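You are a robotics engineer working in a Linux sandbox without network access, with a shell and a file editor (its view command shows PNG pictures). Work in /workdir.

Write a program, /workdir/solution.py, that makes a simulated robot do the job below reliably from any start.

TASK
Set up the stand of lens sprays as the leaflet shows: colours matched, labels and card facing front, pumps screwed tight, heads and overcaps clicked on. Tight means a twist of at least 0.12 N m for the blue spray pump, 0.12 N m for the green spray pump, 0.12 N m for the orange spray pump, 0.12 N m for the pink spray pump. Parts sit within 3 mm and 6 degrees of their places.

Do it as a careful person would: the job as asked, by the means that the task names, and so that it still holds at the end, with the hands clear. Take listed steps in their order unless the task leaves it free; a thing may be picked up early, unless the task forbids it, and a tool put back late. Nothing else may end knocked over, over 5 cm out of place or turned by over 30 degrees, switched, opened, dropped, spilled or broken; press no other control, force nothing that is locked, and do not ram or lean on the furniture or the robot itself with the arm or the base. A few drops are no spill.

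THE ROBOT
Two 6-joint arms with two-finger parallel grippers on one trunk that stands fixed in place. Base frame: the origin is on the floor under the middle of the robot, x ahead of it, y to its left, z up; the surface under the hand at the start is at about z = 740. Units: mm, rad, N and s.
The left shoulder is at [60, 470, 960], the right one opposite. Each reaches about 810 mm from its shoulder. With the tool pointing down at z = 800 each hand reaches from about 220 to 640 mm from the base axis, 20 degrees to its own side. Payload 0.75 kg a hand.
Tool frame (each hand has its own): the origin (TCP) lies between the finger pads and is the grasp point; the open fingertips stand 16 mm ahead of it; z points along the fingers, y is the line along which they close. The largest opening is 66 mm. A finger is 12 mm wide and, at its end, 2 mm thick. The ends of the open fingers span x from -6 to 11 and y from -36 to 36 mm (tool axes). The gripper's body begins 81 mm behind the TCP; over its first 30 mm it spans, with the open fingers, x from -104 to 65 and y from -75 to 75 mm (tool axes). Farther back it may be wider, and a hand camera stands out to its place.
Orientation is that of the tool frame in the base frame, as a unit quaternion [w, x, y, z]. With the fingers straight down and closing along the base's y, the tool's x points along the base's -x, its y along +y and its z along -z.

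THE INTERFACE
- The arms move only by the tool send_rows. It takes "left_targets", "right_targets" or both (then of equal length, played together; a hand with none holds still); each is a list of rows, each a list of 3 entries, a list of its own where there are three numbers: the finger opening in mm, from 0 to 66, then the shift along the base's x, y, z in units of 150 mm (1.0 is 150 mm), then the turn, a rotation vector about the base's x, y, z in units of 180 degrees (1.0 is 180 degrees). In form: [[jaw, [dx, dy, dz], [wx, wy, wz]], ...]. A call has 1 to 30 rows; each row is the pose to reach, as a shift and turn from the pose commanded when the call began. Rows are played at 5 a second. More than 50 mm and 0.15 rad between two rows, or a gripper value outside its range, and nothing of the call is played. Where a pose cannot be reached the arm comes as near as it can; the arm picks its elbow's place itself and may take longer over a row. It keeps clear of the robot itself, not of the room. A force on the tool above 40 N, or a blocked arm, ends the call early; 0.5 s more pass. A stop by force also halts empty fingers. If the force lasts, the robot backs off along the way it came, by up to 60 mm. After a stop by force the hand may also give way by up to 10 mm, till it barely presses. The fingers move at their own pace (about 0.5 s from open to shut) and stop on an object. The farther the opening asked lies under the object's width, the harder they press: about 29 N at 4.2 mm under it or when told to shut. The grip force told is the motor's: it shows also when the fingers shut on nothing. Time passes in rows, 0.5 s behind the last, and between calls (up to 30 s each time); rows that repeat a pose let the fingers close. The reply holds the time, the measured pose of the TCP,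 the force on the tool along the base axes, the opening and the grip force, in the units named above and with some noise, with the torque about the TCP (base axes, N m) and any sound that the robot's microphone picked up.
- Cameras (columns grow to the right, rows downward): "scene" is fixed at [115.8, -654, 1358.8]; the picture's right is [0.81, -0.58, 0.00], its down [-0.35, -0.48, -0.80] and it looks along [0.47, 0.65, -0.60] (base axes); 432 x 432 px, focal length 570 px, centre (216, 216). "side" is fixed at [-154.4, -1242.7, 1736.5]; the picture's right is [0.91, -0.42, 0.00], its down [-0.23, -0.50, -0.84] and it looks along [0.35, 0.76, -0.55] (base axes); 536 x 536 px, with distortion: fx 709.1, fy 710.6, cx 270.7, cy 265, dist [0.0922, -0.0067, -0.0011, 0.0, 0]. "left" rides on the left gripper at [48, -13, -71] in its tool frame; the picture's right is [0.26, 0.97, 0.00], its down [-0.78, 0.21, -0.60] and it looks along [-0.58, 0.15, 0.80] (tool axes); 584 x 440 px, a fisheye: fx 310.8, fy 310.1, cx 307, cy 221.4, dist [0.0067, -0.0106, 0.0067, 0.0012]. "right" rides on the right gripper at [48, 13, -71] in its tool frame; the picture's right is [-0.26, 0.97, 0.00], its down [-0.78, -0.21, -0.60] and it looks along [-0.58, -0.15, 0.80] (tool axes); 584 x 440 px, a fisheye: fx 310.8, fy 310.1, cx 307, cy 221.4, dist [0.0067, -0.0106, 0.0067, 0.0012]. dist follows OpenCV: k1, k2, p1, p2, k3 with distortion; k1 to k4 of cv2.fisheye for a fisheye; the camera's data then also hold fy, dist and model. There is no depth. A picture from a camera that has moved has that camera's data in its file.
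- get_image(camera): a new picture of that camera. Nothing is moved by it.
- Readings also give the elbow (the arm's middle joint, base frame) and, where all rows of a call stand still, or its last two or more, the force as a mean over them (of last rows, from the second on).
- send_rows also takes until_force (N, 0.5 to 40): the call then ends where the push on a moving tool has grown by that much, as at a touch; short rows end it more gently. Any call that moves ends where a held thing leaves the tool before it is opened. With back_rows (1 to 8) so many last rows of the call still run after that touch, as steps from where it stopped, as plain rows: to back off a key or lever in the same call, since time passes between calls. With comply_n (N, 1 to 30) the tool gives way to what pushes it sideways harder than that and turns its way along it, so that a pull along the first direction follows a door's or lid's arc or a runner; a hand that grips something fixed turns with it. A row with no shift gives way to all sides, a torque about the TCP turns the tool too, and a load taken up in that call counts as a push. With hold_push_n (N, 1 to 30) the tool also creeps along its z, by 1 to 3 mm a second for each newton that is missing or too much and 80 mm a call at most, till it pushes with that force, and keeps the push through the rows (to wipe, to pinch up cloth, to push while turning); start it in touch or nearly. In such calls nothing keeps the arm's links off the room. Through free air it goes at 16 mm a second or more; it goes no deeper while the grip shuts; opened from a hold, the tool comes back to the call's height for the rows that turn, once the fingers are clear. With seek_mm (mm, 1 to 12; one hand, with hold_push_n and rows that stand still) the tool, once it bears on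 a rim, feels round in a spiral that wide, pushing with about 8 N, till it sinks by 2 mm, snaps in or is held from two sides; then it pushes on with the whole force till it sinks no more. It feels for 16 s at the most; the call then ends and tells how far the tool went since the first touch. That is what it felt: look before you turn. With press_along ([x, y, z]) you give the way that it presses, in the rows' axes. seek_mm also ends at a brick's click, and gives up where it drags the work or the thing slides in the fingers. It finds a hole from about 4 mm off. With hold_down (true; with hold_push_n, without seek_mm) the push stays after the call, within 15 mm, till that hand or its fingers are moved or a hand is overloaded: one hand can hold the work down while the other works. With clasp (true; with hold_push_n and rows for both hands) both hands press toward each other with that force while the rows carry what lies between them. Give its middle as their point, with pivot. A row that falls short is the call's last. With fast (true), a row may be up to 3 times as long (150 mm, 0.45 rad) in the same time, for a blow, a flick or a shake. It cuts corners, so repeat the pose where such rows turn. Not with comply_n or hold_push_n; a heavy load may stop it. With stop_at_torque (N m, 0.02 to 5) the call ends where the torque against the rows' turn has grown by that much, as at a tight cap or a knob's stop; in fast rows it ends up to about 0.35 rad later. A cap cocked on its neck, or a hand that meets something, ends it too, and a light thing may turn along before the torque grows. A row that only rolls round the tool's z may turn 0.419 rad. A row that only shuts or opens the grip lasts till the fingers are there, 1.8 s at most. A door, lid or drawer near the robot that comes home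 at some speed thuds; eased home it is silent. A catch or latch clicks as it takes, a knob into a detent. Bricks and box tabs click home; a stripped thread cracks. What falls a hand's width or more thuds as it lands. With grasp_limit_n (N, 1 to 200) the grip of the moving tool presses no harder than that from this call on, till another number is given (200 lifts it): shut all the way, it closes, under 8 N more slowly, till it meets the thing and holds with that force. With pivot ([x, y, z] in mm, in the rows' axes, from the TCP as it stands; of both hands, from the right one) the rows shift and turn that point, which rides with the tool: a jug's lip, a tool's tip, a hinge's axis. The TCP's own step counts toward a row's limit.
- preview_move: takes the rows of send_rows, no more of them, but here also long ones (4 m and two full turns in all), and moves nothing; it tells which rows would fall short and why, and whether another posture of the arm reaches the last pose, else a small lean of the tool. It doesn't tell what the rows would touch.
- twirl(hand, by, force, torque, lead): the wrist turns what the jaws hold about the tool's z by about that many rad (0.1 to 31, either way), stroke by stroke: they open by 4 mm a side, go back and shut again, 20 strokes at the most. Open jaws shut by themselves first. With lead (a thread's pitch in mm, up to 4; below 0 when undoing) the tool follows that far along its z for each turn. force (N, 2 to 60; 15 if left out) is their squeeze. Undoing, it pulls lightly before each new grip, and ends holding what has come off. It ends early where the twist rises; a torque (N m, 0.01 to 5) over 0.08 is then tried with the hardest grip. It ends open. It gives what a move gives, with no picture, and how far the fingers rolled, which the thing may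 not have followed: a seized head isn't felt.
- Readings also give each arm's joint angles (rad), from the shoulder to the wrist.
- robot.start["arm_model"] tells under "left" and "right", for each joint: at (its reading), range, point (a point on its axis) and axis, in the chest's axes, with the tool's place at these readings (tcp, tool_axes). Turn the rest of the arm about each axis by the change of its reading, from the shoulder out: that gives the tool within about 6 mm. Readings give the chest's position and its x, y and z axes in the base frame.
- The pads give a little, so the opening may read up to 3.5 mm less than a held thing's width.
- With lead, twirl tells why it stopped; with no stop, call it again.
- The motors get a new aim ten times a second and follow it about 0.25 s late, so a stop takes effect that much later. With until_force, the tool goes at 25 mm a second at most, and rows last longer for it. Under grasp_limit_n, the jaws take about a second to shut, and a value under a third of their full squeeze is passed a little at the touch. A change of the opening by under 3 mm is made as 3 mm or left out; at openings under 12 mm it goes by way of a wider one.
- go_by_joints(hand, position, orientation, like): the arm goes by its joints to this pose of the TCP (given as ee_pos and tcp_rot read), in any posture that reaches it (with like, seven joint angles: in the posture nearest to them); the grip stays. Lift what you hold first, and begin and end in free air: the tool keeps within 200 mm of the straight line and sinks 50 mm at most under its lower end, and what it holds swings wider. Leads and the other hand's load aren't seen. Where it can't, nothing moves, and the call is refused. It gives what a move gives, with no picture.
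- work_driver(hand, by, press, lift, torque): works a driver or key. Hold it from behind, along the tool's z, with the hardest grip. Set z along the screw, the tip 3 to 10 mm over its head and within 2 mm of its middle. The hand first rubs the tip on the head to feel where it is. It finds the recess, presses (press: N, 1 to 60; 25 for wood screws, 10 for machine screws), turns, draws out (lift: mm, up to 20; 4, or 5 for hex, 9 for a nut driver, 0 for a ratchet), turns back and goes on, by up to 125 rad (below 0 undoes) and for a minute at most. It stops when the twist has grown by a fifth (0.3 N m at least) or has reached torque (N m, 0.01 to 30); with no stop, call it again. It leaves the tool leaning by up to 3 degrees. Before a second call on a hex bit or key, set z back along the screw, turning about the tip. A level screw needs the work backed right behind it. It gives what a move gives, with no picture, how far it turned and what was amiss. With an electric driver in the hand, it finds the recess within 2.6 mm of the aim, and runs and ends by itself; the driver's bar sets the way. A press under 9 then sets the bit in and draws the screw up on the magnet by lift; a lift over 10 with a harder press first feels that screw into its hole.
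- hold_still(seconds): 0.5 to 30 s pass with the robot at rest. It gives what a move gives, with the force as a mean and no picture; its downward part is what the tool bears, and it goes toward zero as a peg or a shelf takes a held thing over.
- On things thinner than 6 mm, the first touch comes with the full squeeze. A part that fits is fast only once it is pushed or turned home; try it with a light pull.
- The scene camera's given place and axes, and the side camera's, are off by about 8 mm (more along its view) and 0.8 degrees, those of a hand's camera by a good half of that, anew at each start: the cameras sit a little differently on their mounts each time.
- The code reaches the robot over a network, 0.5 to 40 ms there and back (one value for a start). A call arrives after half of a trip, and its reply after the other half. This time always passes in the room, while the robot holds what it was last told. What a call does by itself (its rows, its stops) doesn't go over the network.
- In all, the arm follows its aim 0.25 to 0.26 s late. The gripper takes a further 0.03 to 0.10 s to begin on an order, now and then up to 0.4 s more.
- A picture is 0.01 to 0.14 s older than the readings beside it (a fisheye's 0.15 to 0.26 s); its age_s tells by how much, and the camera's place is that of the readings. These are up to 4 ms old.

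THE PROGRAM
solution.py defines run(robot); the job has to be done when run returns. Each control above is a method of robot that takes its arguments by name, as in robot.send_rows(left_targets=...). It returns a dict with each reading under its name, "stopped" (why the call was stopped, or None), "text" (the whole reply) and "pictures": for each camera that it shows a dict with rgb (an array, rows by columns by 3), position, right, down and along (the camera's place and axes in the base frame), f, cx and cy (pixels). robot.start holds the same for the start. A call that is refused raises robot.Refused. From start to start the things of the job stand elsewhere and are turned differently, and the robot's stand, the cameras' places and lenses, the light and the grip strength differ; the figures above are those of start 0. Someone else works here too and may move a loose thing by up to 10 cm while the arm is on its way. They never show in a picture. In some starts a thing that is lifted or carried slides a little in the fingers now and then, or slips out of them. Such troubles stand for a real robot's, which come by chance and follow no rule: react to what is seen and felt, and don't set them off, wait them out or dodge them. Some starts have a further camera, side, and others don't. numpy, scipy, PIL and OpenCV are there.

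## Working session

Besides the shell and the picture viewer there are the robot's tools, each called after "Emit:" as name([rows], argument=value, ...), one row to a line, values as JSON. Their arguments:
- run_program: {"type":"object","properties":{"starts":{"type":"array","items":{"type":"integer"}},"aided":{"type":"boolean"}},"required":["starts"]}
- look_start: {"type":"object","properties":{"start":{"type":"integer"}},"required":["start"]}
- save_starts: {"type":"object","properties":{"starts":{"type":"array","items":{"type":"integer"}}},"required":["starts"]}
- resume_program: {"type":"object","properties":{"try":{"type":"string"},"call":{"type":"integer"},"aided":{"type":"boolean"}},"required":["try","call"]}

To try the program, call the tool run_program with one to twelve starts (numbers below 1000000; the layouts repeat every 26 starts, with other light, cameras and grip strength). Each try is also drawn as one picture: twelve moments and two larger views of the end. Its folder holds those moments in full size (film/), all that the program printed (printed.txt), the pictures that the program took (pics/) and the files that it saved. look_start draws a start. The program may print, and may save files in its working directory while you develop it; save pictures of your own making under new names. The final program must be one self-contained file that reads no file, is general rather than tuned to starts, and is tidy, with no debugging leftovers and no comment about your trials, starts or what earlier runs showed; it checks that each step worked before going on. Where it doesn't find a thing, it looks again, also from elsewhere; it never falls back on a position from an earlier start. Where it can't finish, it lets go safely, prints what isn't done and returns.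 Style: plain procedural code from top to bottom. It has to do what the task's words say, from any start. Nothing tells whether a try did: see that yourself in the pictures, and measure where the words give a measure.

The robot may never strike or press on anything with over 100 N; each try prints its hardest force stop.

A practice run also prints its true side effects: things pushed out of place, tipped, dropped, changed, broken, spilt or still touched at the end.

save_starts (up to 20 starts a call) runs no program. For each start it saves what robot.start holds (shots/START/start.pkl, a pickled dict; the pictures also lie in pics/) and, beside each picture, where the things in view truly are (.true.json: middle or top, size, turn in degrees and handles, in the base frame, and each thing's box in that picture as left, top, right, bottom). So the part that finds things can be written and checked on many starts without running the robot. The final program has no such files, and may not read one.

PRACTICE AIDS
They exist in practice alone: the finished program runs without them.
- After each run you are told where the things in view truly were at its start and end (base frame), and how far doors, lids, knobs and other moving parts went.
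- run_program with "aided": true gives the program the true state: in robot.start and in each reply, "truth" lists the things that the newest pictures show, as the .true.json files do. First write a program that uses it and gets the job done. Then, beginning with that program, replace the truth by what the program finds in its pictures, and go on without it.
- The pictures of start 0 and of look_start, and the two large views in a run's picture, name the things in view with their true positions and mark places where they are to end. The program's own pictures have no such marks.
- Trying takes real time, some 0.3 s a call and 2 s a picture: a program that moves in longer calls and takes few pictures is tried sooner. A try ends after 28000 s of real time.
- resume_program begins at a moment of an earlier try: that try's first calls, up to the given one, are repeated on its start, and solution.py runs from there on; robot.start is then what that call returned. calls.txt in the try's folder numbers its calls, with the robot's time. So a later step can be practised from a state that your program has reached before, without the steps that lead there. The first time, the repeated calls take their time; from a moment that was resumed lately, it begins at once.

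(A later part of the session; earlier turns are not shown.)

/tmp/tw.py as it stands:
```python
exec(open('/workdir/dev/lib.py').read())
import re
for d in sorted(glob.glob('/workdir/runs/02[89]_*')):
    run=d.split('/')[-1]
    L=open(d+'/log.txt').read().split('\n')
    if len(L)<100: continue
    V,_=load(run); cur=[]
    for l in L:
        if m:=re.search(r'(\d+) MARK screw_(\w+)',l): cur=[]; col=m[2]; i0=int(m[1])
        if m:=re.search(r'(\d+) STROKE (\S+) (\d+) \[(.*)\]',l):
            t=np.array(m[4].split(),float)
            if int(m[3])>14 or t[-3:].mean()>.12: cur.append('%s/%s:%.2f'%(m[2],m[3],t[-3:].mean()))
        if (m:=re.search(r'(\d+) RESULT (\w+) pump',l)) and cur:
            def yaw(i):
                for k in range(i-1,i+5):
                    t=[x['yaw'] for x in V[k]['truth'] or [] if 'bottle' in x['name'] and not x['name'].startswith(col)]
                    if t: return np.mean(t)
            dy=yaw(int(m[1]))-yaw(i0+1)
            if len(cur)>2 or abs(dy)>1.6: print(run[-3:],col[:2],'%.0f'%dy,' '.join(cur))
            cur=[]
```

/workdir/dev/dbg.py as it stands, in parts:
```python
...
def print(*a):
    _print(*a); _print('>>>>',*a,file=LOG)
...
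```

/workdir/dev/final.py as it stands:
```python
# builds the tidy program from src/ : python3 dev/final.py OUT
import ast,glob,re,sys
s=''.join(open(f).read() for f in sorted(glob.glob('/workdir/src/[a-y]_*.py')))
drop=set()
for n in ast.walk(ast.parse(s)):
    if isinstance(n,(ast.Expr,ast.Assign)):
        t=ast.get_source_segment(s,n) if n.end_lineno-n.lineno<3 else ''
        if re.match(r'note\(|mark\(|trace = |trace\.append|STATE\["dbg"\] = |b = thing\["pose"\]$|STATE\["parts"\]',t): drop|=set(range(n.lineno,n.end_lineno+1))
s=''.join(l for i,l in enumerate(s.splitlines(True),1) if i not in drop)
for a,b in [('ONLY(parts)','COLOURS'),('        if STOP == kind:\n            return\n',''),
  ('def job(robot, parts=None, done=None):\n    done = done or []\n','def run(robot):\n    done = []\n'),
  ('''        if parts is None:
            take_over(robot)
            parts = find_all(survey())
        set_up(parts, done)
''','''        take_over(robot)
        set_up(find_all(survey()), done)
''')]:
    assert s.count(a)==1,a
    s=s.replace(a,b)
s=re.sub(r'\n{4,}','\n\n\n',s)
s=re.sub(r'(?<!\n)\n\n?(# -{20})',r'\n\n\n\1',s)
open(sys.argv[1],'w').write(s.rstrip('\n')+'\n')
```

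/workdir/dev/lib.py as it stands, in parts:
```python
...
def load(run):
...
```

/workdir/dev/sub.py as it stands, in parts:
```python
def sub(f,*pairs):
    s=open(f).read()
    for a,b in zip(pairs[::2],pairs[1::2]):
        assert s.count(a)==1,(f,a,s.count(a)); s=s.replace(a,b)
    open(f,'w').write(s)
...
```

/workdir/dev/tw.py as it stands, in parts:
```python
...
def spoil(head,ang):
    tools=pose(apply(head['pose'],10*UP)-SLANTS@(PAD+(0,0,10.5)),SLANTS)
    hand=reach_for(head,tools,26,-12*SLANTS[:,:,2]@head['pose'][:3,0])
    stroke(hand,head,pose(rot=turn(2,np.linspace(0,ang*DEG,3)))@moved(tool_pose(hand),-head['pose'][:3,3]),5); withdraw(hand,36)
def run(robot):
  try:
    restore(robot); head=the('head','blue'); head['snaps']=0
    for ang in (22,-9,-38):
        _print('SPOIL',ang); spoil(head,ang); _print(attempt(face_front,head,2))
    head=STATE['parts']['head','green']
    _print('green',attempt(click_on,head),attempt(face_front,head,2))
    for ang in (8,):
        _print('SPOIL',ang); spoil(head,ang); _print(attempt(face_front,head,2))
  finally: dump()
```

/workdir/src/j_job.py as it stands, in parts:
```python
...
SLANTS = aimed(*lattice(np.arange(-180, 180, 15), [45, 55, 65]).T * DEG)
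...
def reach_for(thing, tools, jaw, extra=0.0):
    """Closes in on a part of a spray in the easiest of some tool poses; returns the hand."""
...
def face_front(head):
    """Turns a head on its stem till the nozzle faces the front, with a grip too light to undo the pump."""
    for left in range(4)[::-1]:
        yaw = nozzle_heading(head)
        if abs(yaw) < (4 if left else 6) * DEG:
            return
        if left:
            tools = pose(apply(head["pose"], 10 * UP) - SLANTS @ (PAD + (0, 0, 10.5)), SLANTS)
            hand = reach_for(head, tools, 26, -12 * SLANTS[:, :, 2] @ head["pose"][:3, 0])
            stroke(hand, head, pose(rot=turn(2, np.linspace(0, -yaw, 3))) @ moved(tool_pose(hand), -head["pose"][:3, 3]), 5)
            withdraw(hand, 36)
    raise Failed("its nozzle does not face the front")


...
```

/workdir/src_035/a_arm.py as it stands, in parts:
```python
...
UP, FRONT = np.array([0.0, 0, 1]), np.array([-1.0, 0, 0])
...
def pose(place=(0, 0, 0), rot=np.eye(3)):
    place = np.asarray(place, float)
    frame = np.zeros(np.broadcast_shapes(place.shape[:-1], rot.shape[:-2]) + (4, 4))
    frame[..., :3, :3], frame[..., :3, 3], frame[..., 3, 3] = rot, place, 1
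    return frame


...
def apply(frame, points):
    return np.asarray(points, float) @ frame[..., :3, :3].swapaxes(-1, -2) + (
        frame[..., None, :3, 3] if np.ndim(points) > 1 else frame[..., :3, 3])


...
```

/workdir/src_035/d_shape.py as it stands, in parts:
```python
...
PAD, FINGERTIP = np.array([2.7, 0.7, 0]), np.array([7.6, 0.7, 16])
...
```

Emit:
resume_program(try="034_start35", call=766, aided=true)

```text
start 35: the program ran to its end; ended at 1294 s after 256 calls; force stops 0; side effects: none; picture: runs/037_start35/film.png
truly, at the start (base frame, mm): blue atomiser bottle middle [306.0, 208.0, 786.0], turned 49.0 degrees; green atomiser bottle middle [391.0, 139.0, 786.0], turned -100.0 degrees; orange atomiser bottle middle [371.0, 7.0, 786.0], turned -70.0 degrees; pink atomiser bottle middle [316.0, 298.0, 786.0], turned 157.0 degrees; header card middle [590.0, 180.0, 835.0], turned -90.0 degrees; blue spray pump middle [588.0, -115.0, 795.0], turned -90.0 degrees; blue spray head middle [429.0, -244.0, 756.0], turned 168.0 degrees; blue overcap middle [383.0, -170.0, 762.0], turned -90.0 degrees; green spray pump middle [588.0, -235.0, 795.0], turned -90.0 degrees; green spray head middle [503.0, -235.0, 756.0], turned -90.0 degrees; green overcap middle [323.0, -189.0, 760.0], turned 2.0 degrees; orange spray pump middle [588.0, -55.0, 795.0], turned -90.0 degrees; orange spray head middle [443.0, -170.0, 756.0], turned -90.0 degrees; orange overcap middle [366.0, -246.0, 760.0], turned -120.0 degrees; pink spray pump middle [588.0, -175.0, 795.0], turned -90.0 degrees; pink spray head middle [503.0, -170.0, 756.0], turned -90.0 degrees
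truly, at the end (base frame, mm): blue atomiser bottle middle [463.0, 109.0, 796.0], turned -90.0 degrees; green atomiser bottle middle [462.0, 49.0, 796.0], turned -92.0 degrees; orange atomiser bottle middle [371.0, 7.0, 786.0], turned -71.0 degrees; pink atomiser bottle middle [316.0, 298.0, 786.0], turned 157.0 degrees; header card middle [588.0, 180.0, 835.0], turned -90.0 degrees; blue spray pump middle [463.0, 109.0, 811.0], turned -45.0 degrees; blue spray head middle [463.0, 109.0, 851.0], turned -88.0 degrees; blue overcap middle [383.0, -170.0, 762.0], turned -90.0 degrees; green spray pump middle [462.0, 49.0, 811.0], turned -1.0 degrees; green spray head middle [462.0, 49.0, 851.0], turned -90.0 degrees; green overcap middle [323.0, -191.0, 760.0], turned -89.0 degrees; orange spray pump middle [588.0, -55.0, 795.0], turned -90.0 degrees; orange spray head middle [443.0, -170.0, 756.0], turned -90.0 degrees; orange overcap middle [368.0, -247.0, 760.0], turned -30.0 degrees; pink spray pump middle [588.0, -175.0, 795.0], turned -90.0 degrees; pink spray head middle [503.0, -170.0, 756.0], turned -90.0 degrees
SPOIL 22
 est 20.8 stand 0.4 left [117.85   4.78  29.06]
   TRUE [('bottle', 796.0, -91.0, 0), ('pump', 811.0, -46.0, 0), ('head', 851.0, -70.0, 5)]
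 est 8.2 stand 0.1 left [114.74   7.29  28.64]
   TRUE [('bottle', 796.0, -93.0, 0), ('pump', 811.0, -48.0, 0), ('head', 851.0, -83.0, 1)]
 est 2.9 stand 0.2 left [116.85   6.72  29.82]
   TRUE [('bottle', 796.0, -92.0, 0), ('pump', 811.0, -48.0, 0), ('head', 851.0, -88.0, 1)]
True
SPOIL -9
 est 1.8 stand 0.2 left [116.95   7.38  29.81]
   TRUE [('bottle', 796.0, -92.0, 0), ('pump', 811.0, -47.0, 0), ('head', 851.0, -89.0, 1)]
True
SPOIL -38
 est -24.2 stand -0.1 left [117.49   6.1   29.65]
   TRUE [('bottle', 796.0, -91.0, 0), ('pump', 811.0, -47.0, 0), ('head', 851.0, -112.0, 2)]
 est 3.2 stand 0.2 left [112.98  -5.5   40.33]
   TRUE [('bottle', 796.0, -90.0, 0), ('pump', 811.0, -45.0, 0), ('head', 851.0, -88.0, 2)]
True
 est 1.1 stand 0.3 left [118.02  -4.81  27.32]
   TRUE [('bottle', 796.0, -90.0, 0), ('pump', 811.0, 0.0, 0), ('head', 851.0, -88.0, 2)]
green True True
SPOIL 8
 est 11.8 stand 0.1 left [117.92   5.86  30.79]
   TRUE [('bottle', 796.0, -91.0, 0), ('pump', 811.0, 0.0, 0), ('head', 851.0, -80.0, 5)]
 est 2.0 stand 0.0 left [113.56  -4.31  40.21]
   TRUE [('bottle', 796.0, -92.0, 0), ('pump', 811.0, -1.0, 0), ('head', 851.0, -90.0, 1)]
True
```

```bash
cd /workdir/src && python3 - <<'E'
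exec(open('/workdir/dev/sub.py').read())
sub('j_job.py','''            tools = pose(apply(head["pose"], 10 * UP) - SLANTS @ (PAD + (0, 0, 10.5)), SLANTS)
            hand = reach_for(head, tools, 26, -12 * SLANTS[:, :, 2] @ head["pose"][:3, 0])
''','''            tools = head["pose"] @ pose(10 * UP - SLANTS @ (PAD + (0, 0, 10.5)), SLANTS)
            hand = reach_for(head, tools, 26, 60 * np.abs(SLANTS[:, 0, 1]))
''')
E
cd /workdir; grep -h "TOP\|NOZZLE" runs/037_start35/log.txt; python3 - <<'E'
import pickle,collections
c=pickle.load(open('/tmp/hcases.pkl','rb')); print(sorted(collections.Counter(x[4] for x in c).items()))
E
python3 - <<'E'
import re
s=open('/workdir/dev/tw.py').read()
s=s.replace("""    tools=pose(apply(head['pose'],10*UP)-SLANTS@(PAD+(0,0,10.5)),SLANTS)
    hand=reach_for(head,tools,26,-12*SLANTS[:,:,2]@head['pose'][:3,0])
""","""    hand=reach_for(head,head['pose']@pose(10*UP-SLANTS@(PAD+(0,0,10.5)),SLANTS),26,60*np.abs(SLANTS[:,0,1]))
""").replace("(22,-9,-38)","(22,-9,8,-25,-7)").replace("(8,):","(8,-8,-18):")
open('/workdir/dev/tw.py','w').write(s)
E
./mk.sh dev/stop.py dev/saved.py dev/tw.py
```

```text
   0 TOP left 0.0 45.0
   4 NOZZLE blue head [0.26 0.15 0.19 0.24 0.34 0.33 0.18] 21.28
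   4 TOP left 15.0 45.0
   8 NOZZLE blue head [0.19 0.15 0.18 0.4  0.4  0.24 0.15] 8.31
   8 TOP left 0.0 45.0
  12 NOZZLE blue head [0.2  0.16 0.45 0.48 0.47 0.23 0.15] 3.03
  12 TOP left 0.0 45.0
  16 NOZZLE blue head [0.22 0.17 0.47 0.47 0.47 0.22 0.17] 1.99
  16 TOP left 0.0 45.0
  20 NOZZLE blue head [0.34 0.49 0.48 0.32 0.16 0.17 0.21] -24.3
  20 TOP left 0.0 45.0
  24 NOZZLE blue head [0.18 0.22 0.24 0.43 0.43 0.2  0.22] 3.38
  34     desc (0.6)0.0/0.3 (1.8)2.3/0.0 (1.8)2.3/-0.0 (1.4)2.3/-0.3 (1.0)0.0/0.3 (1.1)2.3/0.1 [ 0.69 -0.58] 6.3 STOP 
  36     desc (1.2)2.3/-0.2 (0.4)2.3/0.1 (1.1)2.3/-0.1 (1.8)2.3/0.9 (1.9)2.3/-0.0 (2.8)2.3/0.6 (2.3)2.3/-0.0 [1.13 2.48] 1.9 STOP 
  44 TOP right 45.0 55.0
  50 NOZZLE green head [0.17 0.19 0.49 0.49 0.5  0.19 0.15] 1.37
  50 TOP left 0.0 45.0
  54 NOZZLE green head [0.18 0.19 0.24 0.5  0.5  0.49 0.15] 11.86
  54 TOP left 0.0 45.0
  58 NOZZLE green head [0.23 0.31 0.58 0.6  0.6  0.34 0.23] 2.08
[(0, 9), (1, 56), (2, 61), (3, 39), (4, 19), (5, 4)]
dups ['call', 'look', 'nozzle_heading']
```

Emit:
resume_program(try="034_start35", call=766, aided=true)

```text
start 35: the program ran to its end; ended at 1429 s after 369 calls; force stops 0; side effects: none; picture: runs/038_start35/film.png
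truly, at the start (base frame, mm): blue atomiser bottle middle [306.0, 208.0, 786.0], turned 49.0 degrees; green atomiser bottle middle [391.0, 139.0, 786.0], turned -100.0 degrees; orange atomiser bottle middle [371.0, 7.0, 786.0], turned -70.0 degrees; pink atomiser bottle middle [316.0, 298.0, 786.0], turned 157.0 degrees; header card middle [590.0, 180.0, 835.0], turned -90.0 degrees; blue spray pump middle [588.0, -115.0, 795.0], turned -90.0 degrees; blue spray head middle [429.0, -244.0, 756.0], turned 168.0 degrees; blue overcap middle [383.0, -170.0, 762.0], turned -90.0 degrees; green spray pump middle [588.0, -235.0, 795.0], turned -90.0 degrees; green spray head middle [503.0, -235.0, 756.0], turned -90.0 degrees; green overcap middle [323.0, -189.0, 760.0], turned 2.0 degrees; orange spray pump middle [588.0, -55.0, 795.0], turned -90.0 degrees; orange spray head middle [443.0, -170.0, 756.0], turned -90.0 degrees; orange overcap middle [366.0, -246.0, 760.0], turned -120.0 degrees; pink spray pump middle [588.0, -175.0, 795.0], turned -90.0 degrees; pink spray head middle [503.0, -170.0, 756.0], turned -90.0 degrees
truly, at the end (base frame, mm): blue atomiser bottle middle [463.0, 109.0, 796.0], turned -89.0 degrees; green atomiser bottle middle [462.0, 49.0, 796.0], turned -90.0 degrees; orange atomiser bottle middle [371.0, 7.0, 786.0], turned -71.0 degrees; pink atomiser bottle middle [316.0, 298.0, 786.0], turned 157.0 degrees; header card middle [588.0, 180.0, 835.0], turned -90.0 degrees; blue spray pump middle [463.0, 109.0, 811.0], turned -45.0 degrees; blue spray head middle [463.0, 109.0, 851.0], turned -91.0 degrees; blue overcap middle [383.0, -170.0, 762.0], turned -90.0 degrees; green spray pump middle [462.0, 49.0, 811.0], turned 1.0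 degrees; green spray head middle [462.0, 49.0, 851.0], turned -90.0 degrees; green overcap middle [323.0, -191.0, 760.0], turned -89.0 degrees; orange spray pump middle [588.0, -55.0, 795.0], turned -90.0 degrees; orange spray head middle [443.0, -170.0, 756.0], turned -90.0 degrees; orange overcap middle [368.0, -247.0, 760.0], turned -30.0 degrees; pink spray pump middle [588.0, -175.0, 795.0], turned -90.0 degrees; pink spray head middle [503.0, -170.0, 756.0], turned -90.0 degrees
SPOIL 22
 est 10.4 stand 0.1 left [119.27   6.97  31.02]
   TRUE [('bottle', 796.0, -91.0, 0), ('pump', 811.0, -47.0, 0), ('head', 851.0, -80.0, 4)]
 est 1.6 stand 0.1 left [116.4    7.09  30.32]
   TRUE [('bottle', 796.0, -93.0, 0), ('pump', 811.0, -48.0, 0), ('head', 851.0, -89.0, 2)]
True
SPOIL -9
 est 1.4 stand 0.2 left [115.55   5.95  29.69]
   TRUE [('bottle', 796.0, -93.0, 0), ('pump', 811.0, -48.0, 0), ('head', 851.0, -89.0, 1)]
True
SPOIL 8
 est 9.1 stand 0.1 left [117.89   7.38  31.29]
   TRUE [('bottle', 796.0, -89.0, 0), ('pump', 811.0, -45.0, 0), ('head', 851.0, -81.0, 1)]
 est 2.8 stand 0.4 left [114.62   8.3   29.43]
   TRUE [('bottle', 796.0, -91.0, 0), ('pump', 811.0, -47.0, 0), ('head', 851.0, -88.0, 2)]
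True
SPOIL -25
 est -19.9 stand -0.0 left [118.2    6.06  30.94]
   TRUE [('bottle', 796.0, -93.0, 0), ('pump', 811.0, -48.0, 0), ('head', 851.0, -109.0, 1)]
 est 2.1 stand -0.0 left [114.92  -3.65  51.86]
   TRUE [('bottle', 796.0, -90.0, 0), ('pump', 811.0, -45.0, 0), ('head', 851.0, -89.0, 3)]
True
SPOIL -7
 est -5.1 stand 0.2 left [116.77   6.69  30.56]
   TRUE [('bottle', 796.0, -90.0, 0), ('pump', 811.0, -46.0, 0), ('head', 851.0, -94.0, 2)]
 est -0.4 stand 0.1 left [119.57   7.14  29.74]
   TRUE [('bottle', 796.0, -89.0, 0), ('pump', 811.0, -45.0, 0), ('head', 851.0, -91.0, 1)]
True
 est 0.2 stand 0.5 left [117.51  -4.95  27.68]
   TRUE [('bottle', 796.0, -91.0, 0), ('pump', 811.0, 0.0, 0), ('head', 851.0, -90.0, 3)]
green True True
SPOIL 8
 est 8.6 stand 0.0 left [118.8    7.83  31.82]
   TRUE [('bottle', 796.0, -91.0, 0), ('pump', 811.0, 0.0, 0), ('head', 851.0, -82.0, 2)]
 est -1.4 stand 0.1 left [117.57   6.39  29.81]
   TRUE [('bottle', 796.0, -93.0, 0), ('pump', 811.0, -2.0, 0), ('head', 851.0, -90.0, 1)]
True
SPOIL -8
 est -3.5 stand 0.0 left [117.02   6.17  30.92]
   TRUE [('bottle', 796.0, -92.0, 0), ('pump', 811.0, -2.0, 0), ('head', 851.0, -93.0, 2)]
True
SPOIL -18
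 est -9.3 stand 0.2 left [116.74   5.89  30.46]
   TRUE [('bottle', 796.0, -93.0, 0), ('pump', 811.0, -2.0, 0), ('head', 851.0, -99.0, 0)]
 est -4.5 stand 0.2 left [117.61   5.59  30.43]
   TRUE [('bottle', 796.0, -90.0, 0), ('pump', 811.0, 1.0, 0), ('head', 851.0, -94.0, 1)]
 est -0.5 stand -0.2 left [118.79   6.57  31.54]
   TRUE [('bottle', 796.0, -90.0, 0), ('pump', 811.0, 1.0, 0), ('head', 851.0, -90.0, 2)]
True
```

```bash
cd /workdir && python3 dev/final.py solution.py && python3 dev/names.py solution.py; diff dev/solution_035.py solution.py; grep -n '"snaps"' solution.py | grep -v 'STATE\["snaps"\]'; grep -n 'thing.*"snaps", 0\|open(\|pickle\|truth\|note(\|mark(' solution.py; sed -n 1,25p solution.py; cp solution.py dev/solution_039.py; rm -rf src_039; cp -r src src_039
```

```text
unused {'total'} in colour_match
unused globals ['run']
1942c1942
<     thing["snaps"], STATE["snaps"] = STATE["snaps"], 0
---
>     thing["snaps"], STATE["snaps"] = 0 if worked else STATE["snaps"], 0
1950a1951
> SLANTS = aimed(*lattice(np.arange(-180, 180, 15), [45, 55, 65]).T * DEG)
2093,2097c2094,2095
< def press_top(thing, beyond):
<     """Leans with shut fingertips on the top of a head or an overcap, a little beyond its middle; returns the hand."""
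<     rots = aimed(*lattice(np.arange(-180, 180, 15), [45, 55, 65]).T * DEG)
<     top = apply(thing["pose"], 2 * SHAPES[thing["kind"]][0]["middle"])
<     tools = pose(top - rots @ FINGERTIP + beyond * unit(rots[..., 2] * (1, 1, 0)), rots)
---
> def reach_for(thing, tools, jaw, extra=0.0):
>     """Closes in on a part of a spray in the easiest of some tool poses; returns the hand."""
2099c2097
<                       + norm(solve_joints(hand, tools) - joints(hand)) for hand in HANDS])
---
>                       + norm(solve_joints(hand, tools) - joints(hand)) + extra for hand in HANDS])
2101c2099
<         raise Failed("neither hand can press it")
---
>         raise Failed("neither hand can reach it")
2105c2103,2110
<     close_in(hand, thing, inverse(thing["pose"]) @ tools[k], 0)
---
>     close_in(hand, thing, inverse(thing["pose"]) @ tools[k], jaw)
>     return hand
> 
> 
> def press_top(thing, beyond):
>     """Leans with shut fingertips on the top of a head or an overcap, a little beyond its middle; returns the hand."""
>     top = apply(thing["pose"], 2 * SHAPES[thing["kind"]][0]["middle"])
>     hand = reach_for(thing, pose(top - SLANTS @ FINGERTIP + beyond * unit(SLANTS[..., 2] * (1, 1, 0)), SLANTS), 0)
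2136a2142,2170
> def nozzle_heading(head):
>     """Looks from the front by how much a head on its pump is turned aside."""
>     pump, trials = head["base"], []
>     views = view_of(middle_of(head)[None], [head], toward=0.4 * UP - the("stand")["pose"][:3, 0], away=115)
>     fit_resting(pump, views, 1, 1)
>     for angle in np.arange(-45, 46, 15) * DEG:
>         head["pose"] = seated(pump, SEATS["head"]) @ pose(rot=turn(2, angle))
>         trials.append((fit(head, views, [0.7, 0.7, 0.7, 0, 0, 0.12], 3), head["pose"]))
>     quality, frame = max(trials, key=lambda trial: trial[0])
>     seat_on(head, pump, inverse(pump["pose"]) @ frame)
>     if quality < SEEN["head"]:
>         raise Failed("it is not seen from the front")
>     return rotvec(frame[:3, :3] @ the("stand")["pose"][:3, :3].T)[2]
> 
> 
> def face_front(head):
>     """Turns a head on its stem till the nozzle faces the front, with a grip too light to undo the pump."""
>     for left in range(4)[::-1]:
>         yaw = nozzle_heading(head)
>         if abs(yaw) < (4 if left else 6) * DEG:
>             return
>         if left:
>             tools = head["pose"] @ pose(10 * UP - SLANTS @ (PAD + (0, 0, 10.5)), SLANTS)
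>             hand = reach_for(head, tools, 26, 60 * np.abs(SLANTS[:, 0, 1]))
>             stroke(hand, head, pose(rot=turn(2, np.linspace(0, -yaw, 3))) @ moved(tool_pose(hand), -head["pose"][:3, 3]), 5)
>             withdraw(hand, 36)
>     raise Failed("its nozzle does not face the front")
> 
> 
2349a2384,2385
>                     if kind == "head" and attempt(face_front, thing, 2):
>                         done.append(thing["colour"] + " nozzle")
2377c2413,2414
<     left = [name for name in [f"{colour} {kind}" for kind, _ in STEPS for colour in COLOURS] + ["card"] if name not in done]
---
>     names = [f"{colour} {part}" for part in ("bottle", "pump", "head", "nozzle", "cap") for colour in COLOURS] + ["card"]
>     left = [name for name in names if name not in done]
1923:    STATE["snaps"], worked = thing.get("snaps", 0), False
"""Sets up the stand of lens sprays: bottles, pumps, heads, overcaps and header card."""
import cv2
import numpy as np
from scipy import sparse
from scipy.sparse.csgraph import connected_components
from scipy.spatial import ConvexHull
from scipy.spatial.transform import Rotation


# ---------------------------------------------------------------- frames and arm geometry
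# A pose is a 4 x 4 matrix in the base frame; lengths are in mm, angles in rad.

HANDS = ("left", "right")
SIDE = {"left": -1.0, "right": 1.0}
OTHER = {"left": "right", "right": "left"}
UPPER_ARM, FOREARM, TOOL_LENGTH, ELBOW_BEND = 305.85, 300.0, 199.7, 0.196
TOOL_AXES = np.array([[0.0, 0, 1], [0, 1, 0], [-1, 0, 0]])
# the joint angles that moves are planned in, and the wider stops that the motors' aim is kept in
JOINT_LOW = np.array([-1.2, -1.0, 0.44, -2.0, 0.25, -2.9])
JOINT_HIGH = np.array([2.6, 1.2, 2.75, 2.0, 2.1, 2.9])
JOINT_STOPS = np.array([[-2.9, -1.7, 0.3, -2.9, -1.7, -2.95], [2.9, 1.218, 3.0, 2.9, 2.17, 2.95]])
UP, FRONT = np.array([0.0, 0, 1]), np.array([-1.0, 0, 0])
DEG = np.pi / 180

STATE = {}
```

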